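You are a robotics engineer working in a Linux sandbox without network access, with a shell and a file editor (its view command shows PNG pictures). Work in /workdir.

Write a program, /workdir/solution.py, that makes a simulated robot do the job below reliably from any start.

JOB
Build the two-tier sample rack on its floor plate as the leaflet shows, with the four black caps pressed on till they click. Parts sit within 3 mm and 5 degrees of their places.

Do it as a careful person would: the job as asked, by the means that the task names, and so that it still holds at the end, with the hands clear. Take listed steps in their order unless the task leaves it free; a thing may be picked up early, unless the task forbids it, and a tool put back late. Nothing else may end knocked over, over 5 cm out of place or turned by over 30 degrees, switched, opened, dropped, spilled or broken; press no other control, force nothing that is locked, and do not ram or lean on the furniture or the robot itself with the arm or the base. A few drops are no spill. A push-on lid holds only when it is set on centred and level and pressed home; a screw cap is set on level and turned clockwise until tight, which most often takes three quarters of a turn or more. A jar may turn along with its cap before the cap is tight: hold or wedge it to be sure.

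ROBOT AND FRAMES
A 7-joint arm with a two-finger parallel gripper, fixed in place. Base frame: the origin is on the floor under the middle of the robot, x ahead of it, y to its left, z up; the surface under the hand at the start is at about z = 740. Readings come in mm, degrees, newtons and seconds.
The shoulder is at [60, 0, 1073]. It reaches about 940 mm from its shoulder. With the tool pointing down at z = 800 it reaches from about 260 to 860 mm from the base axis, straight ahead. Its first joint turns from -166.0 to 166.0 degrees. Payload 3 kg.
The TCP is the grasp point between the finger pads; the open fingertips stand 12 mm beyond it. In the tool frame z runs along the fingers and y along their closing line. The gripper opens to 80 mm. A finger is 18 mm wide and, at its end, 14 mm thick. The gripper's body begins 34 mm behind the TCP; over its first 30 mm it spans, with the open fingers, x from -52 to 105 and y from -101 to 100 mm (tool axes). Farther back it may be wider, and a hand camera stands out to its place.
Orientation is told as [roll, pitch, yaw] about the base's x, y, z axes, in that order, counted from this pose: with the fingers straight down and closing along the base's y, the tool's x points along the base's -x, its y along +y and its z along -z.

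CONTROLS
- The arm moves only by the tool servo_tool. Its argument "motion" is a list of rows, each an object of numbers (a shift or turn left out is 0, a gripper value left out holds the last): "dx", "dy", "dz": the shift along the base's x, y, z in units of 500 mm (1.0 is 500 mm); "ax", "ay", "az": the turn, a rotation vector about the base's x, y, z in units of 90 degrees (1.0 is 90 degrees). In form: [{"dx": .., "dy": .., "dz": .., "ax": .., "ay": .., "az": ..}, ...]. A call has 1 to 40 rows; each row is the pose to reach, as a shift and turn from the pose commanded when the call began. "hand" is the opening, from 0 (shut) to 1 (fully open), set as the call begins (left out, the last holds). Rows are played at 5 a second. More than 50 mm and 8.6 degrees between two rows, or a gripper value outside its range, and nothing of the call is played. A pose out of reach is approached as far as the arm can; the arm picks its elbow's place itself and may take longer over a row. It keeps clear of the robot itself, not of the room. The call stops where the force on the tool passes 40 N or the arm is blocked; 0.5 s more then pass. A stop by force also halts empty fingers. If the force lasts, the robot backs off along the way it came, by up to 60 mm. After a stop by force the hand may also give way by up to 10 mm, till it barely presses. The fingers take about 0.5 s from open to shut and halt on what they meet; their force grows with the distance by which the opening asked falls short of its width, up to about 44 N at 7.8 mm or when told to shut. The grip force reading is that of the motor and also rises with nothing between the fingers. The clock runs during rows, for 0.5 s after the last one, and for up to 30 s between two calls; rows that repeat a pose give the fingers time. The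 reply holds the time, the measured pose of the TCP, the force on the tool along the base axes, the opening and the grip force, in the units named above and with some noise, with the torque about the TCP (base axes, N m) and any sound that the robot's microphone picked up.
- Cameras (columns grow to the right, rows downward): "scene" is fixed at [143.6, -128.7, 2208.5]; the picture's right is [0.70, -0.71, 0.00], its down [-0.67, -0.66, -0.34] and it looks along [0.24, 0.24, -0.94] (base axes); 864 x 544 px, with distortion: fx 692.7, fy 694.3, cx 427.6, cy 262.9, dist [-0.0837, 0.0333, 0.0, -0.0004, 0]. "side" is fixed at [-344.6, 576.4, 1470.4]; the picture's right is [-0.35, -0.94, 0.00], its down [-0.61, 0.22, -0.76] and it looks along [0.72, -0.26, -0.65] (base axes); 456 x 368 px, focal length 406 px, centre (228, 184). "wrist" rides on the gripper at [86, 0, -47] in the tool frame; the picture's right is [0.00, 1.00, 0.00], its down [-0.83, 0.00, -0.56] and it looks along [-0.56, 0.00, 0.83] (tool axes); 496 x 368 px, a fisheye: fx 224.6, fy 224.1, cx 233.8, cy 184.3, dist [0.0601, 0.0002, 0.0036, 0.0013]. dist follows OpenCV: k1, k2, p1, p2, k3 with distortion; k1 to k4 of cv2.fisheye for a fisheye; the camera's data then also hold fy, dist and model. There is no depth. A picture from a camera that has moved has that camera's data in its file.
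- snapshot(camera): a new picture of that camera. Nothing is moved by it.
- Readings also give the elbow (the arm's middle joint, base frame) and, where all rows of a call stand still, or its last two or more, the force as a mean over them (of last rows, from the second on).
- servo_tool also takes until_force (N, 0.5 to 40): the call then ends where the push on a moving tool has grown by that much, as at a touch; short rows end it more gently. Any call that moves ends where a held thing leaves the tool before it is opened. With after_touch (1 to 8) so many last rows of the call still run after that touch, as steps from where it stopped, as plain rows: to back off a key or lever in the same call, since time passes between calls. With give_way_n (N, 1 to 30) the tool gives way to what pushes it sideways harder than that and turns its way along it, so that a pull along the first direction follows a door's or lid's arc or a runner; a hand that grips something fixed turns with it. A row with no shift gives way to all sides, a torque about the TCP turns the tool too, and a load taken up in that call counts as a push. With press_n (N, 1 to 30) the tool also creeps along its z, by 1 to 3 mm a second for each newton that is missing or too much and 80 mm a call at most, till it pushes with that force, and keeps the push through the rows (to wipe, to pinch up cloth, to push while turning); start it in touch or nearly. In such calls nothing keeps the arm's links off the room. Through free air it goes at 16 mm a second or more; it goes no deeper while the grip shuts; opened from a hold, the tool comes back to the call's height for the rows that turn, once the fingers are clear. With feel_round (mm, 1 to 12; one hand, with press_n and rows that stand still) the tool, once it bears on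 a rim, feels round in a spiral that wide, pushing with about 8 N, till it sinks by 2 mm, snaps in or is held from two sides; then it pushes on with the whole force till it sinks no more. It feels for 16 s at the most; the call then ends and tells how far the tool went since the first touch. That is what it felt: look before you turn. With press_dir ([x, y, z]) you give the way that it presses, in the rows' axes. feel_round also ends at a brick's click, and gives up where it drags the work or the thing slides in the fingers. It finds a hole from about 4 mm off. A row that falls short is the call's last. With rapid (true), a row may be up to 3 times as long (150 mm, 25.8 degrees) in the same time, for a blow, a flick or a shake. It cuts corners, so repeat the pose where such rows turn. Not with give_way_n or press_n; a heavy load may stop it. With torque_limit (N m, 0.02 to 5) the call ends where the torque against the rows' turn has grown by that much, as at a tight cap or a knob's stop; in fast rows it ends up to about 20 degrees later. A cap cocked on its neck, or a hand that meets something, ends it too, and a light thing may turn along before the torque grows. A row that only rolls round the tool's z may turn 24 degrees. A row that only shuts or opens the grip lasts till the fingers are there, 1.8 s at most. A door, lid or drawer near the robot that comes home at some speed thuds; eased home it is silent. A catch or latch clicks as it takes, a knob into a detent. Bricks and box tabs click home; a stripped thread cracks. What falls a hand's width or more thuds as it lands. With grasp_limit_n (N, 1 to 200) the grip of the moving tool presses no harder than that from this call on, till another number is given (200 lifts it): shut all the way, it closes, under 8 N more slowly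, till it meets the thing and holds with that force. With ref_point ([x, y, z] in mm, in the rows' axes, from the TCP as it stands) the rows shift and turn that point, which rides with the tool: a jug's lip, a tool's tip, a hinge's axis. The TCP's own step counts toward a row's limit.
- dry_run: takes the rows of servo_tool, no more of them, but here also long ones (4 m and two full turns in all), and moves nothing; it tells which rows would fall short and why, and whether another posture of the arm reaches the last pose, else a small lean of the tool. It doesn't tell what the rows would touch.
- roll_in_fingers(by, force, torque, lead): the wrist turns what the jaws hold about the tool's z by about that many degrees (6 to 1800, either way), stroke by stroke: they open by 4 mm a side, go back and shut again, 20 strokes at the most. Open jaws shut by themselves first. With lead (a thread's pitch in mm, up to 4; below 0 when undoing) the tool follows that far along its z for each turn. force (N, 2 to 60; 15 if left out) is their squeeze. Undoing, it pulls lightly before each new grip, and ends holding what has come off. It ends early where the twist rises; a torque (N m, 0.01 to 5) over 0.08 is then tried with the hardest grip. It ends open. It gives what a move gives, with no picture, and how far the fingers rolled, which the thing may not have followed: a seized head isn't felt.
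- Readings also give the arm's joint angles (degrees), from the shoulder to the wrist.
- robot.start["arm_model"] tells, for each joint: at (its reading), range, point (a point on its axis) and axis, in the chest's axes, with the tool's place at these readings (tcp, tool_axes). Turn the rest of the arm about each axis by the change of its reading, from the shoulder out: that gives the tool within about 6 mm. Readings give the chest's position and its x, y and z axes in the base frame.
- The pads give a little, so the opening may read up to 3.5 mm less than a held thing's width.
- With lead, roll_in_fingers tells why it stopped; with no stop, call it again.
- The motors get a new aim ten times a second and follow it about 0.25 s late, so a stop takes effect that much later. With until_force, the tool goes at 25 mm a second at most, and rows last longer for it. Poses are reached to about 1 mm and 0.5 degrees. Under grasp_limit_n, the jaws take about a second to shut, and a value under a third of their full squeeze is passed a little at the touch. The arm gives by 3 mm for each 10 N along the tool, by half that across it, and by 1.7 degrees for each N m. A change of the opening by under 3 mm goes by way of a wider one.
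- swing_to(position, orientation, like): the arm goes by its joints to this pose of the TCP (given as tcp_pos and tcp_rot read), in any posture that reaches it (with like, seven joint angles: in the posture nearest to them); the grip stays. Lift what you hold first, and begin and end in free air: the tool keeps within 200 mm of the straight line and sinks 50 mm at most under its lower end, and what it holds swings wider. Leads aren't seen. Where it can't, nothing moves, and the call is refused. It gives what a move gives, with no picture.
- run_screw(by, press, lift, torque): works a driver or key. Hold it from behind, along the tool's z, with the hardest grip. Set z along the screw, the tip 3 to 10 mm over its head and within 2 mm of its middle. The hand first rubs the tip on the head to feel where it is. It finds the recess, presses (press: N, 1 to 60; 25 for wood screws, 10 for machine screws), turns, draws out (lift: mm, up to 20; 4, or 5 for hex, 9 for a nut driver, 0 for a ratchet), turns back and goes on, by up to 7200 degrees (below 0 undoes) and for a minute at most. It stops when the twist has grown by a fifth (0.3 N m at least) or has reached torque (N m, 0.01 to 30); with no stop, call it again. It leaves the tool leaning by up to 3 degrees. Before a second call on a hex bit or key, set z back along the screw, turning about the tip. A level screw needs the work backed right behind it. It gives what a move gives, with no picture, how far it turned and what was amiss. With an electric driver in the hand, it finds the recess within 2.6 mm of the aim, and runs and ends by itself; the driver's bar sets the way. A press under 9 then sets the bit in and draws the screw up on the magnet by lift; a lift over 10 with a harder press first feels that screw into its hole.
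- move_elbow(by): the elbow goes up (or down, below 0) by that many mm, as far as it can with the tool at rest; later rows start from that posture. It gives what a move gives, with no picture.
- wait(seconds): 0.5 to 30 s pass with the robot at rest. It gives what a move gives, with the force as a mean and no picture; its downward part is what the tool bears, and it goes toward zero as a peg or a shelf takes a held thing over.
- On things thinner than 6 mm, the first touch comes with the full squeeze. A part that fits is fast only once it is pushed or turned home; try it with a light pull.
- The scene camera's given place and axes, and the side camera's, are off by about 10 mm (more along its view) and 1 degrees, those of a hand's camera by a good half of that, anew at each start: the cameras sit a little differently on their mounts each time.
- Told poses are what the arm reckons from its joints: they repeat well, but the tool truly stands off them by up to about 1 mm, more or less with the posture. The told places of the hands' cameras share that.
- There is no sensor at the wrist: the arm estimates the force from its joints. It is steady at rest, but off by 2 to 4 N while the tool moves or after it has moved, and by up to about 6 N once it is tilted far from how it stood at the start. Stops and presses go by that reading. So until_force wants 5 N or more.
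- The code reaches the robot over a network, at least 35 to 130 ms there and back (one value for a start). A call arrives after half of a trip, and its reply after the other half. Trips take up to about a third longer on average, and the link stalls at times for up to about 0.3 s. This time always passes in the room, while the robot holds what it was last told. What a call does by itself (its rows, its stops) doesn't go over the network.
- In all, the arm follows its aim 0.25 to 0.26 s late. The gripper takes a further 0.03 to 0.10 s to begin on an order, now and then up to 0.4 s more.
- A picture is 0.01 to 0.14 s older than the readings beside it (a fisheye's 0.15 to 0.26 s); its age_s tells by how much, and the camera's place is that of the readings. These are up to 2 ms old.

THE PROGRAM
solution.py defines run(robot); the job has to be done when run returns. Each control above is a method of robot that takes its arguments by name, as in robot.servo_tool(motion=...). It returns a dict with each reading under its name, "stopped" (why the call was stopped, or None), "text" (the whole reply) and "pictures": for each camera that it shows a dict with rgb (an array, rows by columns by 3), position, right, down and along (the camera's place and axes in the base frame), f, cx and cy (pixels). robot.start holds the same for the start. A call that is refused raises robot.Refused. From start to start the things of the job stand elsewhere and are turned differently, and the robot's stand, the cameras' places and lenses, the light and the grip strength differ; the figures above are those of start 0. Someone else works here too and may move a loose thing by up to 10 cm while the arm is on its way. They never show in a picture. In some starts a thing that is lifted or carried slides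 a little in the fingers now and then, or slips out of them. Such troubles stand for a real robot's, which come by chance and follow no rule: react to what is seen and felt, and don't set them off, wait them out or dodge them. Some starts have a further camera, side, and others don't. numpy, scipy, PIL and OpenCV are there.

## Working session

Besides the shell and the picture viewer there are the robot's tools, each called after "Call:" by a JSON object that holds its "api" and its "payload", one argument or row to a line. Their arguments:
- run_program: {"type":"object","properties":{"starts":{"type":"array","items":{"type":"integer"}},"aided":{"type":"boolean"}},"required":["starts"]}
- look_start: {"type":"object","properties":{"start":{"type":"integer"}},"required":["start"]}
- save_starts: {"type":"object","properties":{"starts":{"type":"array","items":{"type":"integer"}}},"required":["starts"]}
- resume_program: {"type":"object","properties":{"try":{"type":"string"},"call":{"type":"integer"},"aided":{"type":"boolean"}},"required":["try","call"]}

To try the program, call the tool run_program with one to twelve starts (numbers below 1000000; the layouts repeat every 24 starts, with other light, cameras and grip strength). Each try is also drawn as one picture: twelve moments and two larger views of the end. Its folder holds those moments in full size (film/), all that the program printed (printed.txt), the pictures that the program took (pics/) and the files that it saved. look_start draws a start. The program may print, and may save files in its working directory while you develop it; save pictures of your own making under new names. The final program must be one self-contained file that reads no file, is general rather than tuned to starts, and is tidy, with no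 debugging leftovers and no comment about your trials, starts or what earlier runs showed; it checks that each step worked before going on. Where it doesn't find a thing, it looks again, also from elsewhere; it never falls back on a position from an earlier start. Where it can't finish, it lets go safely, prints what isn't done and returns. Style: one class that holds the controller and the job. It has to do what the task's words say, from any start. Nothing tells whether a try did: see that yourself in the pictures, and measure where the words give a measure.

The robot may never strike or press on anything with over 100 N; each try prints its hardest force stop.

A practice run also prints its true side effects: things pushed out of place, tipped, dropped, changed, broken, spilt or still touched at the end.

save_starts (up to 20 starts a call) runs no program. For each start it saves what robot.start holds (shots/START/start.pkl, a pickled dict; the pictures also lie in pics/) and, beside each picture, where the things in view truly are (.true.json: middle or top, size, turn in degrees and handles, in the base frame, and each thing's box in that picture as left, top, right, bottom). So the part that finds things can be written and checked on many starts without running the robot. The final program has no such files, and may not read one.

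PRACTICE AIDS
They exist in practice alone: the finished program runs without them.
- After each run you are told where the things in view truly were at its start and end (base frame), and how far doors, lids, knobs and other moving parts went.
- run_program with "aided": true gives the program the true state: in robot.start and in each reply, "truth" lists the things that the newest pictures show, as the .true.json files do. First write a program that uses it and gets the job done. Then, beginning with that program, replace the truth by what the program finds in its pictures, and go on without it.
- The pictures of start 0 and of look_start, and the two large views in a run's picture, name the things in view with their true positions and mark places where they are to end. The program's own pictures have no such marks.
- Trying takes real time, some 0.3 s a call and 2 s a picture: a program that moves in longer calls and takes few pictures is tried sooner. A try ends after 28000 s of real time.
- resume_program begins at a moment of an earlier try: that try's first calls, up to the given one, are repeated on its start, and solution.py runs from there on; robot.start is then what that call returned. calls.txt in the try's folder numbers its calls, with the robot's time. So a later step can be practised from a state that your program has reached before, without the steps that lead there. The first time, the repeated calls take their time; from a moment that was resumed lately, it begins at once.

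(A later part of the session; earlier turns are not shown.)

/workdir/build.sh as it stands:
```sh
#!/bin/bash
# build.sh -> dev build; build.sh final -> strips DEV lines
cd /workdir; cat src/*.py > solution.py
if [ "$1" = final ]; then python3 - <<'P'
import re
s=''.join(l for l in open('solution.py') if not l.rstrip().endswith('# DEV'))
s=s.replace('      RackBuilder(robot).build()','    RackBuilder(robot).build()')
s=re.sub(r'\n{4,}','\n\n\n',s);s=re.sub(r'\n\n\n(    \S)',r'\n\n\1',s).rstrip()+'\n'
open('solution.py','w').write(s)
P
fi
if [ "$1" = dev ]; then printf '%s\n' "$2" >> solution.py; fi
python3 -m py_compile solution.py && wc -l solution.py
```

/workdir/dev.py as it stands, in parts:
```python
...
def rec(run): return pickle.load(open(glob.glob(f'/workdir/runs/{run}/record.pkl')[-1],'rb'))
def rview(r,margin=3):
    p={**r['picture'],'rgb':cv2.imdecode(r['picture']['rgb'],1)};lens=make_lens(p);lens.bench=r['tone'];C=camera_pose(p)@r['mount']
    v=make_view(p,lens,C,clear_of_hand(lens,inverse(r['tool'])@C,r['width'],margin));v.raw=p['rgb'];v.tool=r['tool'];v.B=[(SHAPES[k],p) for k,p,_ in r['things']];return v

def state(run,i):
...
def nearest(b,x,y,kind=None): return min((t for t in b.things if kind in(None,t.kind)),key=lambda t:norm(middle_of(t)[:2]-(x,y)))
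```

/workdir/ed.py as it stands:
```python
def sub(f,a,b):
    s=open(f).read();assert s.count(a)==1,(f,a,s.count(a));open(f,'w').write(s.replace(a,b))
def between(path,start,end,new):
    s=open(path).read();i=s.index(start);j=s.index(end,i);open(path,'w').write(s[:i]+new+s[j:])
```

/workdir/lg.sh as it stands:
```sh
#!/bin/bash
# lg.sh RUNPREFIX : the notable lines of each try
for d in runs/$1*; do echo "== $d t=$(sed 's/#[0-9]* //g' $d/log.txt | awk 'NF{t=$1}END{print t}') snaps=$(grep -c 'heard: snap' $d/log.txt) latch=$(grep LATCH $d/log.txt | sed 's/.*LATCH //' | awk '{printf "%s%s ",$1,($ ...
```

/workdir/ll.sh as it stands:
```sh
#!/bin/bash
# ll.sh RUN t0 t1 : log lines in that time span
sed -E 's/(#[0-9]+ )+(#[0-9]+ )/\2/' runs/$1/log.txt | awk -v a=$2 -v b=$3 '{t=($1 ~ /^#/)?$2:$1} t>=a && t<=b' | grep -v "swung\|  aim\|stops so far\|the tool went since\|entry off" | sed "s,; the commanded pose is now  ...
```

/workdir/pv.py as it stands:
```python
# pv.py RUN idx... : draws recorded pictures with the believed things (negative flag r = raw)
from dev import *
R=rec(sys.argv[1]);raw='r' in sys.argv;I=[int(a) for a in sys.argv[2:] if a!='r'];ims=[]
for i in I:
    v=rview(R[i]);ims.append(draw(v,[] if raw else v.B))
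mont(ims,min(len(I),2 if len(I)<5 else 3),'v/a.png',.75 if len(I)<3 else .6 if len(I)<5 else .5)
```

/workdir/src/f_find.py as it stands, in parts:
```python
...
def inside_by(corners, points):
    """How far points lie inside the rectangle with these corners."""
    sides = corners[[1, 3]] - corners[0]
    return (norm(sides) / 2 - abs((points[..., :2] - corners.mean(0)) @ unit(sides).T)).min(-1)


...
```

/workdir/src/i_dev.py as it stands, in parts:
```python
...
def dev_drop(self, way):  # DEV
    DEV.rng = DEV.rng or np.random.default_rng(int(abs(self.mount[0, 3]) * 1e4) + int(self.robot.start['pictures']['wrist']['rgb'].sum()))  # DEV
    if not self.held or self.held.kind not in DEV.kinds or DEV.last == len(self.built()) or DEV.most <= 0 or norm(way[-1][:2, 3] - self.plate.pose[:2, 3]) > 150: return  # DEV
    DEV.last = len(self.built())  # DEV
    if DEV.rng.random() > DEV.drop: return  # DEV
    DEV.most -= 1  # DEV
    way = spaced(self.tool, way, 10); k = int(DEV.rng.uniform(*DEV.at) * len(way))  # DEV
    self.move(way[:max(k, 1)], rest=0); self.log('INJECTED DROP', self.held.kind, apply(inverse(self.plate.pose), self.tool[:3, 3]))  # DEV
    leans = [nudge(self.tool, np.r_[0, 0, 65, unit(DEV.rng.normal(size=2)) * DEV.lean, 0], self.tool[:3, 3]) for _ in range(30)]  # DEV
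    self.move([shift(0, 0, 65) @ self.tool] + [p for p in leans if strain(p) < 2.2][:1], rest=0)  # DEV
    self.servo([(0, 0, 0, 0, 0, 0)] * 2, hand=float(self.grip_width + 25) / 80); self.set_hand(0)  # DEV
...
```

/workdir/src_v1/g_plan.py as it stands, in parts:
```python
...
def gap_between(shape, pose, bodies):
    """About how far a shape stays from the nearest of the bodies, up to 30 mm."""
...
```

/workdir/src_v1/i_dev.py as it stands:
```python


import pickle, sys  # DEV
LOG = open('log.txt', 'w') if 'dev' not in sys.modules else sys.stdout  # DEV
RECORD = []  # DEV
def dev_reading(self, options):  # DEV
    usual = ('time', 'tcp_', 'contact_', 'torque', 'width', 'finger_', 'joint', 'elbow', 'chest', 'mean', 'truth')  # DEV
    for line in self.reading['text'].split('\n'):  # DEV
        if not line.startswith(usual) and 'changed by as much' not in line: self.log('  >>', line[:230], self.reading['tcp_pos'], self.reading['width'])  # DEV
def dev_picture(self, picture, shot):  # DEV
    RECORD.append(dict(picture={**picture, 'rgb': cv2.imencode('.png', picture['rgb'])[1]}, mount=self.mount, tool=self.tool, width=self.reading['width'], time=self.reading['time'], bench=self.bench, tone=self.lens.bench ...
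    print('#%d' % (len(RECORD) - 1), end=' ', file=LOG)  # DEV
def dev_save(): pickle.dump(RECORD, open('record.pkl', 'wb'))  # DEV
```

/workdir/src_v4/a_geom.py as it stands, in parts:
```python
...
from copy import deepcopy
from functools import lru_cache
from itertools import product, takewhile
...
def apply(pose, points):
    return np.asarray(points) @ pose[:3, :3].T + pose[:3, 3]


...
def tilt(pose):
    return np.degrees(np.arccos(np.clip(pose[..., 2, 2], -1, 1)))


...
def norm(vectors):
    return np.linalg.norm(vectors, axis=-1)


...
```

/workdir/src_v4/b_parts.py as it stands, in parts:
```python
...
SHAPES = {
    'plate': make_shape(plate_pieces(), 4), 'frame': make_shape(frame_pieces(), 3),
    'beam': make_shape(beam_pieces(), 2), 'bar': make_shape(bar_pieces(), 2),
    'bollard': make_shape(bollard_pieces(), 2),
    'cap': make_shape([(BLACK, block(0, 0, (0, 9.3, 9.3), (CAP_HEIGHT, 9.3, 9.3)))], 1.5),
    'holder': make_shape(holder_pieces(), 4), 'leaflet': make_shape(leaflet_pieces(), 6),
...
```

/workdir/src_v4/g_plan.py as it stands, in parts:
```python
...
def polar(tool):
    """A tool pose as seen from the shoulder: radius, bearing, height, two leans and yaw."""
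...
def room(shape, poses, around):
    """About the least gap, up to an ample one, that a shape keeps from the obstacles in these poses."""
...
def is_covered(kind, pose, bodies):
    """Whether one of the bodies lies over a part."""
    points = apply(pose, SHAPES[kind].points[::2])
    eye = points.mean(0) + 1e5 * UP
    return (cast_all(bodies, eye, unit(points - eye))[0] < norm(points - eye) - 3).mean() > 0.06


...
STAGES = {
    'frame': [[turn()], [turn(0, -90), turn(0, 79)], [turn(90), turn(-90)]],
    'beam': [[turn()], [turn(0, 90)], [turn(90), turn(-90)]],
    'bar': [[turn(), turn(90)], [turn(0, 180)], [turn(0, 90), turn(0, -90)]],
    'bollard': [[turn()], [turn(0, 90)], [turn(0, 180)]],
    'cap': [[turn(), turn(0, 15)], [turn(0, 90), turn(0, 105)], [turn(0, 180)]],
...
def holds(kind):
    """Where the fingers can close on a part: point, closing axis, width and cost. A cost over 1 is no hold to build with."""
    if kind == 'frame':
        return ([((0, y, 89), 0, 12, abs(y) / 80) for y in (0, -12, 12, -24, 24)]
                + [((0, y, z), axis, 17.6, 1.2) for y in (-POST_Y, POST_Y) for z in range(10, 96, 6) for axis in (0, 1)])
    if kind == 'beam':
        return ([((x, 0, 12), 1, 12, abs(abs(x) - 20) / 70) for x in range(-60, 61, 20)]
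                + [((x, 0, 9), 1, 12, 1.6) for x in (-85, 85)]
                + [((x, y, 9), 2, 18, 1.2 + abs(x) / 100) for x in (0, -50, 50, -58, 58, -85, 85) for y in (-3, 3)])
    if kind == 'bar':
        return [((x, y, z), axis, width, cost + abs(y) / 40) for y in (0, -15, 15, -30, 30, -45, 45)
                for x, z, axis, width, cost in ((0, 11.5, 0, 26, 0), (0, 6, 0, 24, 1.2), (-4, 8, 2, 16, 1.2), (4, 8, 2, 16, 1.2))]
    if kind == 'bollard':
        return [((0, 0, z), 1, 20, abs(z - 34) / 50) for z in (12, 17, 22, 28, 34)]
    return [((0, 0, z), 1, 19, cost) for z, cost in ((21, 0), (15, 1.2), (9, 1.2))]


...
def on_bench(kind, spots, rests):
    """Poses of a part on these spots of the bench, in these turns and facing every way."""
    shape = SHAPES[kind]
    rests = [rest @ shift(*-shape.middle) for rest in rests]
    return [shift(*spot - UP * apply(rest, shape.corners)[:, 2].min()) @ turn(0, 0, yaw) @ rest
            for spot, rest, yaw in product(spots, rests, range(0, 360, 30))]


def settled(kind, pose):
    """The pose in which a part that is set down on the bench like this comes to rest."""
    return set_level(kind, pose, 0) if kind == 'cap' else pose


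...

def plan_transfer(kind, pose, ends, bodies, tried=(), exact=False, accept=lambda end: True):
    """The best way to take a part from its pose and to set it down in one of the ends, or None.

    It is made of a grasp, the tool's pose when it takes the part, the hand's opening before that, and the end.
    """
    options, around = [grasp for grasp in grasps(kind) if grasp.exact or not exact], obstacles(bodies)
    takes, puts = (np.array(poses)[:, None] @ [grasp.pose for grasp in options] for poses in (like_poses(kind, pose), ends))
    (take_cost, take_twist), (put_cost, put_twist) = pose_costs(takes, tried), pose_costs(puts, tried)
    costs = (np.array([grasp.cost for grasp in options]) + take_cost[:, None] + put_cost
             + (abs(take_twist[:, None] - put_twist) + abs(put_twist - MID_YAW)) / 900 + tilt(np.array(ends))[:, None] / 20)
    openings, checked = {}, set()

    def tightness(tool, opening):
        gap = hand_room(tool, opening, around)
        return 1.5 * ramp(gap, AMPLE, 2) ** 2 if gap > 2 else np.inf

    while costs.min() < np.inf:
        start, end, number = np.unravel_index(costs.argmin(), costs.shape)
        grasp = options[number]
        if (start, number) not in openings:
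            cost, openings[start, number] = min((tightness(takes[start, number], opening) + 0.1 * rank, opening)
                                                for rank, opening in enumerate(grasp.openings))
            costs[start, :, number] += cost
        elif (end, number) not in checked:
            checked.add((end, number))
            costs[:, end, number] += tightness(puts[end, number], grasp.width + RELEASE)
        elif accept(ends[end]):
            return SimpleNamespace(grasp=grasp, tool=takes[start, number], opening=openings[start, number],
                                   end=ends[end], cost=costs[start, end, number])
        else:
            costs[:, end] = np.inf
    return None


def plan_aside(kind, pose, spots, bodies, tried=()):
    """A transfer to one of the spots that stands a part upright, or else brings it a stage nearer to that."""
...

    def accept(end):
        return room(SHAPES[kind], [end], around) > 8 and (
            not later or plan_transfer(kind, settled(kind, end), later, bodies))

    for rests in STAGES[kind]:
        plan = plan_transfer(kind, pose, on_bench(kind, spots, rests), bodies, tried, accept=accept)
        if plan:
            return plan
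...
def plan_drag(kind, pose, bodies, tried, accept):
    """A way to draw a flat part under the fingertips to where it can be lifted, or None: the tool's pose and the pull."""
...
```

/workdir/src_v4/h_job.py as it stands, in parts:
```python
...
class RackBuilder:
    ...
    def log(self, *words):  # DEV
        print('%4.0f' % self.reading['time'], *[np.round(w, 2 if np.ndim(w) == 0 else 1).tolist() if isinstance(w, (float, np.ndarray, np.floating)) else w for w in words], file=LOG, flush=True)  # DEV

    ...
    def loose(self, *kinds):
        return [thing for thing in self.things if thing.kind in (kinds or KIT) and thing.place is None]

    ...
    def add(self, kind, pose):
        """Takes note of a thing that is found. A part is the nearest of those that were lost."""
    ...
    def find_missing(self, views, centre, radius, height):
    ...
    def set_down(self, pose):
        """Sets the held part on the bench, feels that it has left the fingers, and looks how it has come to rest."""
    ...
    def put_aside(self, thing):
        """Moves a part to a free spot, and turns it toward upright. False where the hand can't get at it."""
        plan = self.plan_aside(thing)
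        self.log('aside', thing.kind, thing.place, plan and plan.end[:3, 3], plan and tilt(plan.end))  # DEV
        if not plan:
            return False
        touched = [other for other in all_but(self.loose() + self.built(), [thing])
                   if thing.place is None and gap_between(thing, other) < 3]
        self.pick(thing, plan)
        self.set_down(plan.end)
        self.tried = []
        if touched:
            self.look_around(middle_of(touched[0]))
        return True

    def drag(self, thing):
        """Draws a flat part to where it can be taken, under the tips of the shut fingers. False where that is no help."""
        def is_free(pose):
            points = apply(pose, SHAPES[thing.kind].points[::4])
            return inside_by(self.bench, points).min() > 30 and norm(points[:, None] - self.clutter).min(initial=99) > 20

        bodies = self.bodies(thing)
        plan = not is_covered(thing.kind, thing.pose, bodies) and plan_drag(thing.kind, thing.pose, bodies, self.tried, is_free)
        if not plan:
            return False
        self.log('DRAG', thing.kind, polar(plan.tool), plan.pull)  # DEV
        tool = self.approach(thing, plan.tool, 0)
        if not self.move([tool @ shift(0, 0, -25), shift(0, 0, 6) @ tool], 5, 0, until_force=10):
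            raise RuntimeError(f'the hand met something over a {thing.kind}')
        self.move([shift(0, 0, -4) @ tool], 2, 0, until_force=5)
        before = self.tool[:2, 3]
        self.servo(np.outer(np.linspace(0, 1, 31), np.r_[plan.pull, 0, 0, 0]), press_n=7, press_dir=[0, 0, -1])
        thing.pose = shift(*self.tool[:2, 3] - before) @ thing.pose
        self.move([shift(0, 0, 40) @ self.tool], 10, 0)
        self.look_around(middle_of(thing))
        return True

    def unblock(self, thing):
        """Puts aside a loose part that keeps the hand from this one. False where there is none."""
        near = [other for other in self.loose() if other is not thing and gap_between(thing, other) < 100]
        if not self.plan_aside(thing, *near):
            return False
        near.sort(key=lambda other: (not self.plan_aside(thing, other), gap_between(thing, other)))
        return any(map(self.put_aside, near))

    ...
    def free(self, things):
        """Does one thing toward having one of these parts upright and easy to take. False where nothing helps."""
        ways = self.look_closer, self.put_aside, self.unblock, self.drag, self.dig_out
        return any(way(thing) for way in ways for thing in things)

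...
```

View /workdir/v/a.png

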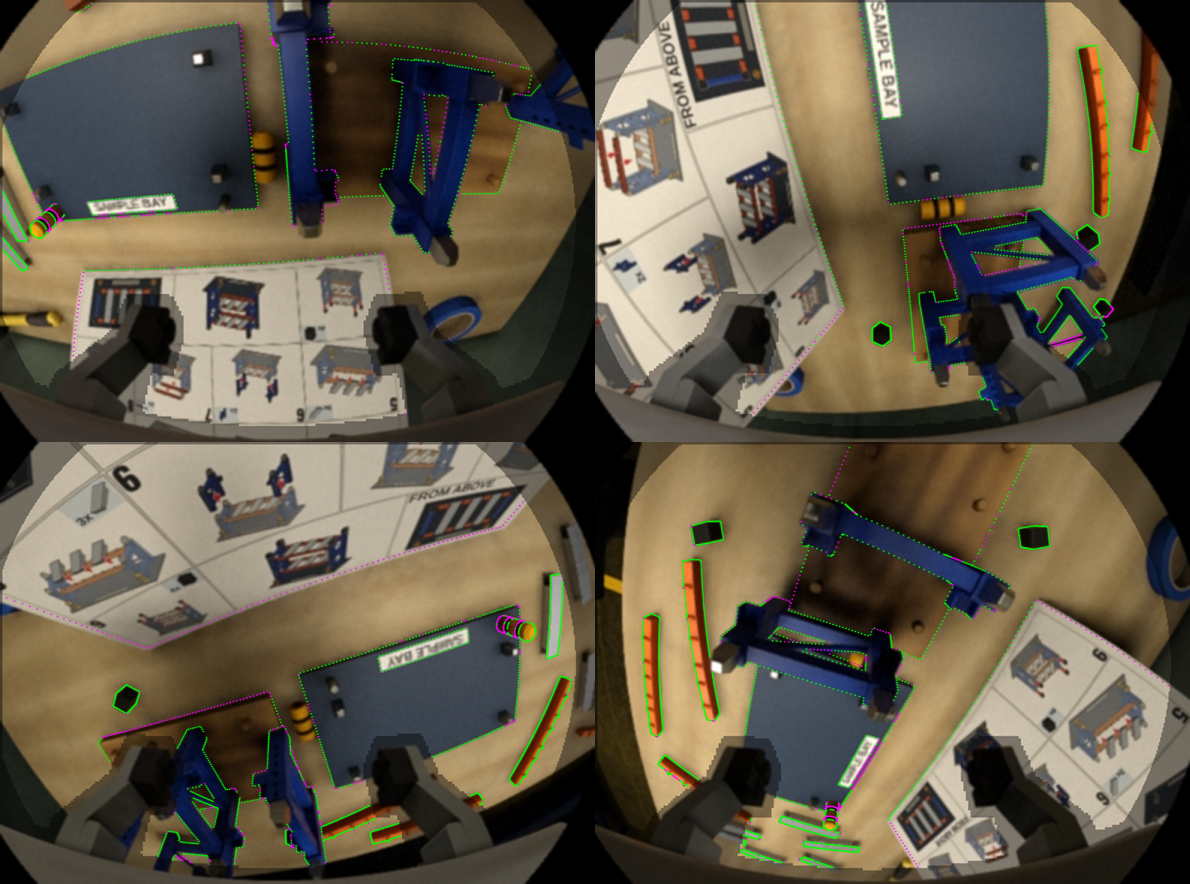

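```bash
cd /workdir && cat > p1.py <<'E'
from ed import *
g='src/g_plan.py';h='src/h_job.py'
sub(g,"""        return [((0, 0, z), 1, 20, abs(z - 34) / 50) for z in (12, 17, 22, 28, 34)]
    return [((0, 0, z), 1, 19, cost) for z, cost in ((21, 0), (15, 1.2), (9, 1.2))]""",
"""        return [((0, 0, z), 1, 20, abs(z - 34) / 50) for z in (12, 17, 22, 28, 34)] + [((0, 0, 23), 2, 46, 1.5)]
    return [((0, 0, z), 1, 19, cost) for z, cost in ((21, 0), (15, 1.2), (9, 1.2))] + [((0, 0, 12), 2, 24, 1.5)]""")
sub(g,"""def plan_transfer(kind, pose, ends, bodies, tried=(), exact=False, accept=lambda end: True):""",
"""def plan_transfer(kind, pose, ends, bodies, tried=(), exact=False, end_cost=lambda end: 0.0):""")
sub(g,"""    openings, checked = {}, set()
""","""    openings, checked, judged = {}, set(), set()
""")
sub(g,"""        elif accept(ends[end]):
            return SimpleNamespace(grasp=grasp, tool=takes[start, number], opening=openings[start, number],
                                   end=ends[end], cost=costs[start, end, number])
        else:
            costs[:, end] = np.inf
""","""        elif end not in judged:
            judged.add(end)
            costs[:, end] += end_cost(ends[end])
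        else:
            return SimpleNamespace(grasp=grasp, tool=takes[start, number], opening=openings[start, number],
                                   end=ends[end], cost=costs[start, end, number])
""")
sub(g,"""    def accept(end):
        return room(SHAPES[kind], [end], around) > 8 and (
            not later or plan_transfer(kind, settled(kind, end), later, bodies))

    for rests in STAGES[kind]:
        plan = plan_transfer(kind, pose, on_bench(kind, spots, rests), bodies, tried, accept=accept)
""","""    def end_cost(end):
        if room(SHAPES[kind], [end], around) < 8:
            return np.inf
        sequel = later and plan_transfer(kind, settled(kind, end), later, bodies)
        return sequel.cost / 2 if sequel else np.inf if later else 0.0

    for rests in STAGES[kind]:
        plan = plan_transfer(kind, pose, on_bench(kind, spots, rests), bodies, tried, end_cost=end_cost)
""")
sub(h,"""        self.set_down(plan.end)
        self.tried = []
""","""        self.set_down(plan.end)
        self.tried = self.tried if tilt(thing.pose) > 15 else []
""")
between(h,'''    def drag(self, thing):''','''        self.log('DRAG\'''','''    def drag(self, thing):
        """Draws a flat part to where it can be taken, under the tips of the shut fingers. False where that is no help."""
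        plan = self.plan_drag(thing)
        if not plan:
            return False
''')
sub(h,'''    def look_closer(self, thing):''','''    def plan_drag(self, thing, *ignored):
        def is_free(pose):
            points = apply(pose, SHAPES[thing.kind].points[::4])
            return inside_by(self.bench, points).min() > 30 and norm(points[:, None] - self.clutter).min(initial=99) > 20

        bodies = self.bodies(thing, *ignored)
        if not is_covered(thing.kind, thing.pose, bodies):
            return plan_drag(thing.kind, thing.pose, bodies, self.tried, is_free)
        return None

    def look_closer(self, thing):''')
between(h,'''    def unblock(self, thing):''','''    def dismantle''','''    def unblock(self, planner, thing):
        """Puts aside a loose part for which the planner finds no way to this one. False where there is none."""
        near = [other for other in self.loose() if other is not thing and gap_between(thing, other) < 100]
        if not planner(thing, *near):
            return False
        near.sort(key=lambda other: (not planner(thing, other), gap_between(thing, other)))
        return any(map(self.put_aside, near))

''')
sub(h,"""        ways = self.look_closer, self.put_aside, self.unblock, self.drag, self.dig_out
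""","""        ways = (self.look_closer, self.put_aside, partial(self.unblock, self.plan_aside),
                self.drag, partial(self.unblock, self.plan_drag), self.dig_out)
""")
E
python3 p1.py; grep -n "import" src/a_geom.py; sed -i 's/from functools import lru_cache/from functools import lru_cache, partial/' src/a_geom.py
cat > t27.py <<'E'
from dev import *
def show(p): return p and (round(p.cost,2),p.end[:3,3],round(tilt(p.end)),polar(p.tool),polar(p.end@p.grasp.pose),p.grasp.width)
for run,i,xy,k in (('030_start1',65,(520,180),'frame'),('030_start1',84,(510,49),'frame'),('030_start0',113,(291,309),'beam'),('030_start0',106,(429,231),'beam')):
    b=state(run,i);t=nearest(b,*xy,k)
    for _ in range(4):
        t0=time.time();p=b.plan_aside(t);print(run,i,show(p),round(time.time()-t0,1))
        if not p or tilt(p.end)<10: break
        t.pose=settled(k,p.end)
b=state('030_start8',41)
print([t.kind for t in b.lost]);r=rec('030_start8')
V=[rview(r[i]) for i in range(36,41)]
b.find_missing(V,np.array([615,-34,750.]),300,280)
t=nearest(b,615,-34,'bollard');t0=time.time();print(show(b.plan_aside(t)),time.time()-t0)
near = [other for other in b.loose() if other is not t and gap_between(t, other) < 100]
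print(show(b.plan_aside(t,*near)),b.plan_drag(t,*near))
E
python3 t27.py
```

```text
6:import re
7:from collections import Counter
8:from contextlib import suppress
9:from copy import deepcopy
10:from functools import lru_cache
11:from itertools import product, takewhile
12:from types import SimpleNamespace
14:import cv2
15:import numpy as np
16:from scipy import ndimage
17:from scipy.spatial import ConvexHull, cKDTree
18:from scipy.spatial.transform import Rotation
030_start1 65 (np.float64(9.0), array([488.94,  71.65, 749.19]), 79, array([439.93,  26.47, 776.3 ,  -1.28,  -1.18,  93.  ]), array([461.66,  17.18, 769.75,   2.44, -10.73,  12.82]), 17.6) 8.8
030_start1 65 (np.float64(4.55), array([546.75, 105.02, 740.  ]), 0, array([464.85,  17.27, 760.81,  -4.19,  18.53, 192.73]), array([517.85,   6.99, 787.5 , -23.45,  55.23,  23.01]), 17.6) 0.1
030_start1 84 (np.float64(7.66), array([520.94,  67.8 , 749.19]), 79, array([527.74,   7.98, 761.  ,  -2.68,   2.17,  51.76]), array([485.26,  -0.47, 760.26,   1.97,   3.48, -29.53]), 17.6) 1.2
030_start1 84 (np.float64(4.2), array([569.73,  43.44, 740.  ]), 0, array([538.52,   9.04, 764.79,  11.97,  14.76, 140.96]), array([555.25,   7.55, 795.  , -55.45, -22.91, 112.45]), 17.6) 0.2
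030_start0 113 (np.float64(12.71), array([295.8 , 324.48, 839.7 ]), 90, array([369.46,  39.13, 757.48,  44.43,  -7.13, -99.12]), array([408.15,  52.18, 933.19,  16.99,  41.67, 157.82]), 18) 3.9
030_start0 113 (np.float64(3.99), array([301.55, 314.52, 740.  ]), 0, array([393.23,  51.27, 888.19,  41.94, -16.32,  68.73]), array([ 380.69,   45.72,  760.49,   43.32,  -12.19, -105.72]), 12) 1.0
030_start0 106 (np.float64(14.5), array([291.28, 308.8 , 746.  ]), 90, array([429.35,  39.49, 757.69,  14.63,   3.31, 102.76]), array([418.7 ,  59.7 , 757.69,  13.03,  -7.43,  60.3 ]), 18) 1.9
030_start0 106 (np.float64(12.71), array([295.49, 324.5 , 839.7 ]), 90, array([368.33,  39.11, 757.49,  44.43,  -7.12, -99.11]), array([407.97,  52.22, 933.19,  17.02,  41.66, 157.78]), 18) 1.9
030_start0 106 (np.float64(3.99), array([301.24, 314.55, 740.  ]), 0, array([393.05,  51.3 , 888.19,  41.92, -16.35,  68.7 ]), array([ 380.48,   45.75,  760.49,   43.31,  -12.22, -105.75]), 12) 1.0
['bollard']
 351 found bollard [615.0, -34.6, 750.0] 90.0 rack 41.69
 351 missing {}
None 3.9845614433288574
(np.float64(10.19), array([647.29, 345.63, 750.  ]), 90, array([533.1 ,  -3.71, 756.  ,   0.  ,  -0.  , -86.66]), array([681.64,  28.54, 756.  ,   0.  ,  -0.  ,   1.46]), 46) namespace(tool=array([[ -1.  ,   0.06,   0.  , 591.98],
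       [  0.06,   1.  ,  -0.  , -34.48],
       [ -0.  ,   0.  ,  -1.  , 772.  ],
       [  0.  ,   0.  ,   0.  ,   1.  ]]), pull=array([-120.,    0.,    0.]), cost=np.float64(7.80636943661783))
```

```bash
cd /workdir && sed -i 's/DEV.last == len(self.built())/DEV.last == len(self.open_places())/; s/DEV.last = len(self.built())/DEV.last = len(self.open_places())/' src/i_dev.py && cp -r src src_v5 && ./build.sh dev "DEV.drop=0.6; DEV.kinds=['cap']; DEV.at=(0.1,0.6); DEV.lean=50; DEV.limit=3500"
```

```text
2032 solution.py
```

Call:
{"api": "run_program", "payload": {
  "starts": [12,13,14,16,17,19],
  "aided": true
}}

```text
start 12: the program ran to its end; ended at 1571 s after 732 calls; force stops 0; side effects: none; picture: runs/031_start12/film.png
truly, at the start (base frame, mm): rack floor plate middle [570.0, -212.0, 756.0], turned 89.0 degrees; end frame middle [610.0, 15.0, 808.0], turned 86.0 degrees; end frame middle [680.0, 166.0, 800.0], turned 11.0 degrees; rack beam middle [411.0, -108.0, 751.0], turned -102.0 degrees; rack beam middle [435.0, -345.0, 751.0], turned -102.0 degrees; deck bar middle [611.0, -397.0, 748.0], turned -85.0 degrees; deck bar middle [665.0, -598.0, 748.0], turned -10.0 degrees; deck bar middle [551.0, -596.0, 748.0], turned -123.0 degrees; end frame middle [550.0, 111.0, 815.0], turned -104.0 degrees; end frame middle [554.0, 191.0, 815.0], turned 78.0 degrees; rack beam middle [332.0, -23.0, 751.0], turned -77.0 degrees; rack beam middle [310.0, -247.0, 751.0], turned -86.0 degrees; deck bar middle [545.0, -476.0, 748.0], turned -68.0 degrees; deck bar middle [403.0, -481.0, 748.0], turned -96.0 degrees; deck bar middle [464.0, -757.0, 748.0], turned 17.0 degrees; guard bollard middle [436.0, 178.0, 763.0],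 turned 159.0 degrees
truly, at the end (base frame, mm): rack floor plate middle [570.0, -212.0, 756.0], turned 89.0 degrees; end frame middle [558.0, -315.0, 811.0], turned 89.0 degrees; end frame middle [562.0, -109.0, 811.0], turned -91.0 degrees; rack beam middle [610.0, -213.0, 930.0], turned -92.0 degrees; rack beam middle [511.0, -211.0, 830.0], turned -91.0 degrees; deck bar middle [561.0, -212.0, 931.0], turned -91.0 degrees; deck bar middle [560.0, -270.0, 831.0], turned 89.0 degrees; deck bar middle [559.0, -270.0, 931.0], turned -91.0 degrees; end frame middle [558.0, -315.0, 911.0], turned 89.0 degrees; end frame middle [562.0, -109.0, 911.0], turned -91.0 degrees; rack beam middle [511.0, -211.0, 930.0], turned -91.0 degrees; rack beam middle [610.0, -212.0, 830.0], turned -91.0 degrees; deck bar middle [561.0, -212.0, 831.0], turned -91.0 degrees; deck bar middle [561.0, -155.0, 831.0], turned -91.0 degrees; deck bar middle [562.0, -155.0, 931.0], turned 89.0 degrees; guard bollard middle [641.0, -104.0, 774.0], turned 131.0 degrees
Setback: a frame slipped out of the fingers.
Setback: the fingers missed a beam.
Setback: a cap slipped out of the fingers.
Setback: no cap can be got at.
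Setback: no cap can be got at.
Setback: no cap can be got at.
Setback: no cap can be got at.
Setback: no cap can be got at.
Setback: no cap can be got at.
Setback: no cap can be got at.
Setback: no cap can be got at.
Setback: no cap can be got at.
Setback: no cap can be got at.
Setback: no cap can be got at.
Setback: no cap can be got at.
Setback: no cap can be got at.
Setback: no cap can be got at.
Setback: no cap can be got at.
Not done: 1 x cap

start 13: the program ran to its end; ended at 1178 s after 602 calls; force stops 0; side effects: none; picture: runs/031_start13/film.png
truly, at the start (base frame, mm): rack floor plate middle [523.0, 382.0, 756.0], turned -45.0 degrees; end frame middle [275.0, 477.0, 800.0], turned -97.0 degrees; end frame middle [493.0, 618.0, 800.0], turned 46.0 degrees; rack beam middle [240.0, 317.0, 751.0], turned 135.0 degrees; rack beam middle [473.0, 250.0, 751.0], turned 134.0 degrees; deck bar middle [707.0, 238.0, 748.0], turned 27.0 degrees; deck bar middle [809.0, 258.0, 748.0], turned -146.0 degrees; deck bar middle [857.0, -28.0, 748.0], turned 127.0 degrees; end frame middle [358.0, 610.0, 815.0], turned -150.0 degrees; end frame middle [186.0, 665.0, 800.0], turned -168.0 degrees; rack beam middle [275.0, 342.0, 751.0], turned -48.0 degrees; rack beam middle [475.0, 153.0, 751.0], turned 134.0 degrees; deck bar middle [894.0, 112.0, 748.0], turned -91.0 degrees; deck bar middle [636.0, 88.0, 748.0], turned -132.0 degrees; deck bar middle [796.0, 68.0, 748.0], turned -119.0 degrees; guard bollard middle [356.0, 378.0, 763.0], turned 114.0 degrees
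truly, at the end (base frame, mm): rack floor plate middle [523.0, 382.0, 756.0], turned -45.0 degrees; end frame middle [604.0, 316.0, 811.0], turned 135.0 degrees; end frame middle [458.0, 462.0, 811.0], turned -45.0 degrees; rack beam middle [497.0, 355.0, 930.0], turned 135.0 degrees; rack beam middle [566.0, 425.0, 830.0], turned 135.0 degrees; deck bar middle [533.0, 390.0, 831.0], turned -45.0 degrees; deck bar middle [532.0, 389.0, 931.0], turned 135.0 degrees; deck bar middle [492.0, 430.0, 931.0], turned 135.0 degrees; end frame middle [459.0, 462.0, 911.0], turned -45.0 degrees; end frame middle [604.0, 317.0, 911.0], turned 135.0 degrees; rack beam middle [567.0, 425.0, 930.0], turned -45.0 degrees; rack beam middle [496.0, 355.0, 830.0], turned 135.0 degrees; deck bar middle [574.0, 349.0, 931.0], turned -45.0 degrees; deck bar middle [490.0, 430.0, 831.0], turned -45.0 degrees; deck bar middle [573.0, 349.0, 831.0], turned -45.0 degrees; guard bollard middle [397.0, 410.0, 774.0], turned 75.0 degrees
Setback: a cap slipped out of the fingers.
Setback: a cap slipped out of the fingers.
Setback: a cap seems to be upside down.
The rack is built.

start 14: the program ran to its end; ended at 3964 s after 1531 calls; force stops 0; side effects: sr cap1 on the floor; picture: runs/031_start14/film.png
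truly, at the start (base frame, mm): rack floor plate middle [519.0, 394.0, 756.0], turned -47.0 degrees; end frame middle [423.0, 626.0, 808.0], turned -19.0 degrees; end frame middle [198.0, 726.0, 800.0], turned -67.0 degrees; rack beam middle [358.0, 345.0, 751.0], turned -24.0 degrees; rack beam middle [571.0, -18.0, 751.0], turned 133.0 degrees; deck bar middle [699.0, 145.0, 748.0], turned 152.0 degrees; deck bar middle [644.0, 464.0, 748.0], turned 37.0 degrees; deck bar middle [483.0, 214.0, 748.0], turned -107.0 degrees; end frame middle [308.0, 631.0, 815.0], turned -40.0 degrees; end frame middle [261.0, 671.0, 815.0], turned -40.0 degrees; rack beam middle [283.0, 282.0, 751.0], turned 143.0 degrees; rack beam middle [466.0, 135.0, 751.0], turned -47.0 degrees; deck bar middle [782.0, -12.0, 748.0], turned -102.0 degrees; deck bar middle [617.0, 39.0, 748.0], turned 40.0 degrees; deck bar middle [753.0, 91.0, 748.0], turned 128.0 degrees; guard bollard middle [168.0, 391.0, 763.0], turned 179.0 degrees
truly, at the end (base frame, mm): rack floor plate middle [519.0, 394.0, 756.0], turned -47.0 degrees; end frame middle [457.0, 476.0, 811.0], turned -47.0 degrees; end frame middle [597.0, 325.0, 811.0], turned 133.0 degrees; rack beam middle [565.0, 435.0, 930.0], turned -47.0 degrees; rack beam middle [491.0, 367.0, 930.0], turned 133.0 degrees; deck bar middle [527.0, 402.0, 831.0], turned 134.0 degrees; deck bar middle [528.0, 401.0, 931.0], turned -46.0 degrees; deck bar middle [567.0, 359.0, 931.0], turned -47.0 degrees; end frame middle [458.0, 476.0, 911.0], turned -47.0 degrees; end frame middle [597.0, 325.0, 911.0], turned 133.0 degrees; rack beam middle [491.0, 367.0, 830.0], turned 133.0 degrees; rack beam middle [564.0, 435.0, 830.0], turned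 -47.0 degrees; deck bar middle [487.0, 443.0, 831.0], turned -46.0 degrees; deck bar middle [489.0, 444.0, 931.0], turned 133.0 degrees; deck bar middle [566.0, 358.0, 831.0], turned 134.0 degrees; guard bollard middle [393.0, 427.0, 774.0], turned 160.0 degrees
Setback: a cap slipped out of the fingers.
Setback: the fingers missed a cap.
Setback: a cap slipped out of the fingers.
Setback: no further cap is to be found.
Setback: no further cap is to be found.
Setback: no further cap is to be found.
Setback: no further cap is to be found.
Not done: 1 x cap

start 16: the program ran to its end; ended at 3515 s after 1379 calls; force stops 0; side effects: sr cap1 on the floor; picture: runs/031_start16/film.png
truly, at the start (base frame, mm): rack floor plate middle [640.0, -50.0, 756.0], turned -90.0 degrees; end frame middle [644.0, 129.0, 808.0], turned 96.0 degrees; end frame middle [816.0, 230.0, 808.0], turned -57.0 degrees; rack beam middle [409.0, 59.0, 751.0], turned -89.0 degrees; rack beam middle [498.0, -225.0, 751.0], turned -93.0 degrees; deck bar middle [610.0, -419.0, 748.0], turned -122.0 degrees; deck bar middle [629.0, -281.0, 748.0], turned -75.0 degrees; deck bar middle [755.0, -448.0, 748.0], turned -58.0 degrees; end frame middle [640.0, 214.0, 808.0], turned -61.0 degrees; end frame middle [627.0, 411.0, 807.0], turned 2.0 degrees; rack beam middle [462.0, 41.0, 751.0], turned -96.0 degrees; rack beam middle [436.0, -186.0, 751.0], turned -96.0 degrees; deck bar middle [782.0, -195.0, 748.0], turned 175.0 degrees; deck bar middle [651.0, -591.0, 748.0], turned 61.0 degrees; deck bar middle [450.0, -399.0, 748.0], turned 133.0 degrees; guard bollard middle [493.0, 329.0, 763.0], turned -70.0 degrees
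truly, at the end (base frame, mm): rack floor plate middle [640.0, -50.0, 756.0], turned -90.0 degrees; end frame middle [651.0, -153.0, 811.0], turned 90.0 degrees; end frame middle [651.0, 54.0, 811.0], turned -90.0 degrees; rack beam middle [700.0, -50.0, 841.0], turned -90.0 degrees; rack beam middle [704.0, -47.0, 797.0], turned -88.0 degrees; deck bar middle [656.0, -60.0, 814.0], turned -101.0 degrees; deck bar middle [655.0, -120.0, 766.0], turned -99.0 degrees; deck bar middle [530.0, 431.0, 748.0], turned -30.0 degrees; end frame middle [650.0, 54.0, 911.0], turned -90.0 degrees; end frame middle [650.0, -153.0, 911.0], turned 90.0 degrees; rack beam middle [539.0, -514.0, 751.0], turned -180.0 degrees; rack beam middle [600.0, -49.0, 830.0], turned -90.0 degrees; deck bar middle [529.0, 254.0, 748.0], turned 150.0 degrees; deck bar middle [561.0, -386.0, 748.0], turned 90.0 degrees; deck bar middle [652.0, -2.0, 825.0], turned 77.0 degrees; guard bollard middle [571.0, -160.0, 774.0], turned -120.0 degrees
Setback: a beam slipped out of the fingers.
Setback: a cap slipped out of the fingers.
Setback: a cap slipped out of the fingers.
Setback: a cap seems to be upside down.
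Setback: no further cap is to be found.
Setback: a cap is not where it was.
Setback: a cap is not where it was.
Setback: the fingers missed a beam.
Not done: 2 x beam, 3 x bar, 1 x cap

start 17: the program ran to its end; ended at 3952 s after 1437 calls; force stops 0; side effects: sr cap2 on the floor; picture: runs/031_start17/film.png
truly, at the start (base frame, mm): rack floor plate middle [543.0, -162.0, 756.0], turned -93.0 degrees; end frame middle [565.0, 65.0, 815.0], turned -90.0 degrees; end frame middle [658.0, 89.0, 800.0], turned -6.0 degrees; rack beam middle [474.0, 13.0, 751.0], turned 178.0 degrees; rack beam middle [416.0, -252.0, 751.0], turned -97.0 degrees; deck bar middle [577.0, -359.0, 748.0], turned -70.0 degrees; deck bar middle [706.0, -470.0, 748.0], turned 39.0 degrees; deck bar middle [586.0, -466.0, 748.0], turned -75.0 degrees; end frame middle [518.0, 335.0, 800.0], turned -139.0 degrees; end frame middle [492.0, 157.0, 808.0], turned -51.0 degrees; rack beam middle [317.0, -64.0, 751.0], turned 91.0 degrees; rack beam middle [335.0, -370.0, 751.0], turned 75.0 degrees; deck bar middle [575.0, -594.0, 748.0], turned -110.0 degrees; deck bar middle [379.0, -620.0, 748.0], turned 91.0 degrees; deck bar middle [461.0, -454.0, 748.0], turned 11.0 degrees; guard bollard middle [728.0, 140.0, 763.0], turned -96.0 degrees
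truly, at the end (base frame, mm): rack floor plate middle [543.0, -162.0, 756.0], turned -93.0 degrees; end frame middle [560.0, -60.0, 811.0], turned -93.0 degrees; end frame middle [547.0, -265.0, 811.0], turned 86.0 degrees; rack beam middle [603.0, -166.0, 930.0], turned 86.0 degrees; rack beam middle [504.0, -159.0, 830.0], turned -93.0 degrees; deck bar middle [551.0, -221.0, 831.0], turned -94.0 degrees; deck bar middle [554.0, -162.0, 931.0], turned 86.0 degrees; deck bar middle [558.0, -105.0, 831.0], turned -93.0 degrees; end frame middle [547.0, -265.0, 911.0], turned 86.0 degrees; end frame middle [560.0, -60.0, 911.0], turned -94.0 degrees; rack beam middle [504.0, -159.0, 930.0], turned 86.0 degrees; rack beam middle [603.0, -166.0, 830.0], turned 86.0 degrees; deck bar middle [549.0, -220.0, 931.0], turned -94.0 degrees; deck bar middle [557.0, -105.0, 931.0], turned 86.0 degrees; deck bar middle [554.0, -162.0, 831.0], turned 87.0 degrees; guard bollard middle [466.0, -268.0, 774.0], turned -127.0 degrees
Setback: a cap slipped out of the fingers.
Setback: a cap slipped out of the fingers.
Setback: a cap seems to be upside down.
Setback: no further cap is to be found.
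Setback: no further cap is to be found.
Not done: 1 x cap

start 19: the program ran to its end; ended at 2099 s after 962 calls; force stops 0; side effects: none; picture: runs/031_start19/film.png
truly, at the start (base frame, mm): rack floor plate middle [558.0, -68.0, 756.0], turned 94.0 degrees; end frame middle [515.0, 165.0, 815.0], turned -90.0 degrees; end frame middle [515.0, 227.0, 815.0], turned -90.0 degrees; rack beam middle [368.0, 142.0, 751.0], turned -86.0 degrees; rack beam middle [354.0, -139.0, 751.0], turned -89.0 degrees; deck bar middle [427.0, -288.0, 748.0], turned 178.0 degrees; deck bar middle [542.0, -258.0, 748.0], turned -102.0 degrees; deck bar middle [687.0, -401.0, 748.0], turned -126.0 degrees; end frame middle [515.0, 289.0, 815.0], turned -90.0 degrees; end frame middle [420.0, 425.0, 800.0], turned 117.0 degrees; rack beam middle [285.0, 191.0, 751.0], turned -88.0 degrees; rack beam middle [315.0, -73.0, 751.0], turned -90.0 degrees; deck bar middle [323.0, -296.0, 748.0], turned 92.0 degrees; deck bar middle [388.0, -432.0, 748.0], turned 161.0 degrees; deck bar middle [411.0, -574.0, 748.0], turned 115.0 degrees; guard bollard middle [421.0, 41.0, 763.0], turned -105.0 degrees
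truly, at the end (base frame, mm): rack floor plate middle [558.0, -68.0, 756.0], turned 94.0 degrees; end frame middle [555.0, -172.0, 811.0], turned 94.0 degrees; end frame middle [542.0, 34.0, 811.0], turned -86.0 degrees; rack beam middle [499.0, -72.0, 830.0], turned -87.0 degrees; rack beam middle [600.0, -66.0, 930.0], turned -86.0 degrees; deck bar middle [548.0, -69.0, 831.0], turned -86.0 degrees; deck bar middle [551.0, -126.0, 831.0], turned -87.0 degrees; deck bar middle [546.0, -13.0, 931.0], turned -86.0 degrees; end frame middle [543.0, 33.0, 911.0], turned -86.0 degrees; end frame middle [556.0, -172.0, 911.0], turned 94.0 degrees; rack beam middle [598.0, -66.0, 830.0], turned -86.0 degrees; rack beam middle [500.0, -73.0, 930.0], turned 94.0 degrees; deck bar middle [545.0, -12.0, 831.0], turned 94.0 degrees; deck bar middle [553.0, -127.0, 931.0], turned -86.0 degrees; deck bar middle [551.0, -70.0, 931.0], turned 94.0 degrees; guard bollard middle [636.0, -174.0, 774.0], turned -115.0 degrees
Setback: a beam slipped out of the fingers.
Setback: the fingers missed a cap.
Setback: a bar slipped out of the fingers.
Setback: a cap slipped out of the fingers.
Setback: a cap slipped out of the fingers.
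Setback: a cap seems to be upside down.
Setback: a cap slipped out of the fingers.
The rack is built.
```

```bash
cd /workdir; N=22 ./lg.sh 031
```

```text
== runs/031_start12 t=1559 snaps=3 latch=0.9 0.9  Not done: 1 x cap
 150 aside frame None [404, -600, 740] 0.0
 162 TROUBLE a frame slipped out of the fingers 
 179 found frame [623, 17, 762] 91 rack 61
 179 aside frame None [589, 310, 740] 0.0
 320 aside bar None [393, 315, 740] 0.0
 354 aside bar None [393, 27, 740] 0.0
 452 aside beam None [554, 316, 740] 0.0
 757 TROUBLE the fingers missed a beam 
#82  784 found beam [649, 314, 740] 0.0 rack 418
 999 INJECTED DROP cap [-192, 36, 262]
1004 TROUBLE a cap slipped out of the fingers 
1024 found cap [832, -505, 749] 90 rack 296
#113 1058 found cap [830, -505, 749] 90 rack 295
1104 TROUBLE no cap can be got at 
#121 1127 found cap [831, -505, 749] 90 rack 295
1127 TROUBLE no cap can be got at 
#126 1159 found cap [830, -529, 749] 90 rack 295
1159 TROUBLE no cap can be got at 
#131 1191 found cap [830, -505, 749] 90 rack 295
1191 TROUBLE no cap can be got at 
#136 1227 found cap [830, -505, 749] 90 rack 295
1227 TROUBLE no cap can be got at 
== runs/031_start13 t=1178 snaps=4 latch=0.0 -0.1  The rack is built.
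 466 aside bar None [717, 13, 740] 0.0
 685 INJECTED DROP cap [246, -37, 118]
 690 TROUBLE a cap slipped out of the fingers 
#81  714 found cap [688, 167, 740] 0.0 rack 156
 778 INJECTED DROP cap [-387, -81, 94]
 783 TROUBLE a cap slipped out of the fingers 
#90  807 found cap [44, 623, 749] 90 rack 410
 807 aside cap None [124, 591, 742] 15
 879 felt [-0.6, 1.1, 20] [-0.8, 0.3, 8.5]
 904 felt [0.3, 1.2, 21] [0.2, -2.6, 9.1]
 906 TROUBLE a cap seems to be upside down 
 964 aside cap None [692, 55, 755] 105
1019 aside cap None [140, 575, 742] 15
== runs/031_start14 t=3961 snaps=3 latch=-0.2 1.4 0.1  Not done: 1 x cap
  53 DRAG bar [745, 38, 768, 0.0, -0.0, 0.0] [60, -103, 0.0]
 176 aside frame None [113, 582, 740] 0.0
 567 aside bar None [695, 121, 740] 0.0
 811 INJECTED DROP cap [-248, -99, 204]
 816 TROUBLE a cap slipped out of the fingers 
#92  838 found cap [428, 757, 749] 90 rack 244
#97  870 found cap [426, 756, 749] 90 rack 244
 870 DRAG cap [848, 63, 773, 0.0, -20, 0.0] [-0.0, -80, 0.0]
 923 aside cap None [689, 148, 749] 90
 979 aside cap None [681, 60, 742] 15
 990 TROUBLE the fingers missed a cap 
#116 1015 found cap [650, 67, 749] 90 rack 227
1015 aside cap None [679, 54, 742] 15
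1144 INJECTED DROP cap [-254, -134, 207]
1149 TROUBLE a cap slipped out of the fingers 
#131 1166 missing {'cap': 1}
1206 missing {'cap': 1}
#146 1267 missing {'cap': 1}
1352 missing {'cap': 1}
#159 1406 missing {'cap': 1}
#164 1449 missing {'cap': 1}
#169 1500 missing {'cap': 1}
== runs/031_start16 t=3513 snaps=3 latch=0.1 1.6 0.2  Not done: 2 x beam, 3 x bar, 1 x cap
 147 aside frame None [531, -492, 740] 0.0
 175 aside frame None [669, -359, 740] 0.0
 201 aside frame None [490, 337, 740] 0.0
 230 aside frame None [553, 478, 740] 0.0
 403 found cap [672, 318, 755] 0.0 rack 258
 676 aside bar None [560, -386, 740] 0.0
 795 TROUBLE a beam slipped out of the fingers 
 819 found beam [461, 39, 740] 0.0 rack 140
 964 INJECTED DROP cap [-250, -92, 143]
 969 TROUBLE a cap slipped out of the fingers 
#104  988 missing {'cap': 1}
1038 missing {'cap': 1}
#119 1100 missing {'cap': 1}
1213 INJECTED DROP cap [-408, 114, 85]
1218 TROUBLE a cap slipped out of the fingers 
#131 1242 found cap [706, 491, 749] 90 rack 440
1242 missing {'cap': 1}
1272 missing {'cap': 1}
#146 1336 missing {'cap': 1}
1336 aside cap None [523, -391, 749] 90
#153 1412 missing {'cap': 1}
1412 aside cap None [511, 400, 742] 15
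== runs/031_start17 t=3927 snaps=3 latch=1.2 -0.1 1.3  Not done: 1 x cap
 150 aside frame None [409, 178, 740] 0.0
 302 aside frame None [712, 254, 740] 0.0
 346 aside frame None [388, -445, 740] 0.0
 382 aside cap None [543, -433, 740] 0.0
 442 aside bar None [462, -561, 740] 0.0
 673 aside bar None [431, -449, 740] 0.0
 923 INJECTED DROP cap [-232, -101, 145]
 928 TROUBLE a cap slipped out of the fingers 
#97  950 missing {'cap': 1}
1002 missing {'cap': 1}
#112 1065 missing {'cap': 1}
1146 INJECTED DROP cap [224, -13, 257]
1151 TROUBLE a cap slipped out of the fingers 
1170 found cap [556, -453, 740] 0.0 rack 180
1170 found cap [392, -578, 749] 90 rack 317
1170 missing {'cap': 1}
1221 missing {'cap': 1}
#136 1283 missing {'cap': 1}
#141 1336 found cap [412, -562, 749] 90 rack 314
1336 missing {'cap': 1}
1336 aside cap None [413, 352, 742] 15
1414 felt [0.5, 1.4, 20] [-1.6, -2.9, 8.7]
== runs/031_start19 t=2099 snaps=4 latch=1.1 -0.3 1.5  The rack is built.
 265 aside bar None [542, -388, 740] 0.0
 612 TROUBLE a beam slipped out of the fingers 
 643 found beam [355, -74, 746] 90 rack 132
 643 aside beam None [537, -350, 839] 90
 960 TROUBLE the fingers missed a cap 
 983 found cap [658, 75, 740] 0.0 rack 74
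 983 aside bar 15 [446, -452, 740] 0.0
1042 aside bar 14 [575, -388, 740] 0.0
1085 TROUBLE a bar slipped out of the fingers 
#114 1105 found bar [576, -389, 740] 0.0 rack 210
1105 aside bar 13 [383, -548, 740] 0.0
1160 aside beam 12 [383, -308, 740] 0.0
1216 aside beam 11 [686, 298, 740] 0.0
1266 aside frame 10 [585, 462, 740] 0.0
1312 aside cap None [350, 267, 740] 0.0
1536 INJECTED DROP cap [267, 119, 165]
1541 TROUBLE a cap slipped out of the fingers 
#154 1567 missing {'cap': 1}
1618 missing {'cap': 1}
#169 1680 found cap [318, 530, 749] 90 rack 512
#174 1715 found cap [318, 530, 749] 90 rack 511
1715 aside cap None [386, -515, 742] 15
```

```bash
cd /workdir && ./ll.sh 031_start19 930 1000; ./ll.sh 031_start19 1290 1340; python3 pv.py 031_start19 96 97 98 99
```

```text
 932 seat [-0.0,-0.1,2.0] [0.8,-0.5,2.7]
 933   >> heard: snap [591,42,972] 27
#98  936 rack by [0.2,0.0,-0.0] 0.07 q 0.67
 936 PLACED cap [1.3,-0.1,0.0] [-0.0,0.0,0.1] q 0.7
 944 cap pressed 1.07 [-4.3,-0.5,26] clicked True
 945 PICK cap tilt 0.0 [582,14,767,-0.0,-0.0,78] grasp [0.0,-0.0,27] open 29 cost 1.07
#99  953 refit cap None [622,145,740] by 1.56 q 0.87
 958 width 0.0 off [-0.0,-0.0,0.0] [-1.8,-0.2,1.2]
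 960 TROUBLE the fingers missed a cap 
#104  983 rack by [-0.3,0.4,0.0] -0.24 q 0.68
 983 found cap [658,75,740] 0.0 rack 74
 983 missing {}
 983 aside cap None None None
 983 aside bar 15 [446,-452,740] 0.0
 983 PICK bar tilt 0.01 [485,-1.4,938,0.0,0.0,4.9] grasp [0.0,0.0,14] open 36 cost 0.3
#124 1290 rack by [-0.8,-0.4,0.0] 0.24 q 0.71
1296 width 11 off [-0.2,-0.2,-0.4] [2.2,0.6,-0.6]
#125 1302 in hand by [-0.0,0.1,-0.4] [-0.0,-0.2,0.0] q 0.57
1307 set down at 0.54 [-1.1,1.1,-2.6] tilt 0.0 [701,41,829,-0.2,-0.3,18]
#126 1312 refit frame None [586,463,740] by 1.44 q 0.96
1312 aside cap None [350,267,740] 0.0
1312 PICK cap tilt 0.0 [605,7.0,769,8.6,12,-35] grasp [-2.3,0.0,29] open 37 cost 3.29
#127 1328 refit cap None [658,75,740] by 0.44 q 0.79
1334 width 18 off [-0.1,-0.3,0.2] [0.2,0.2,1.0]
#128 1339 in hand by [0.0,-0.0,-1.2] [0.0,0.0,0.0] q 0.95
```

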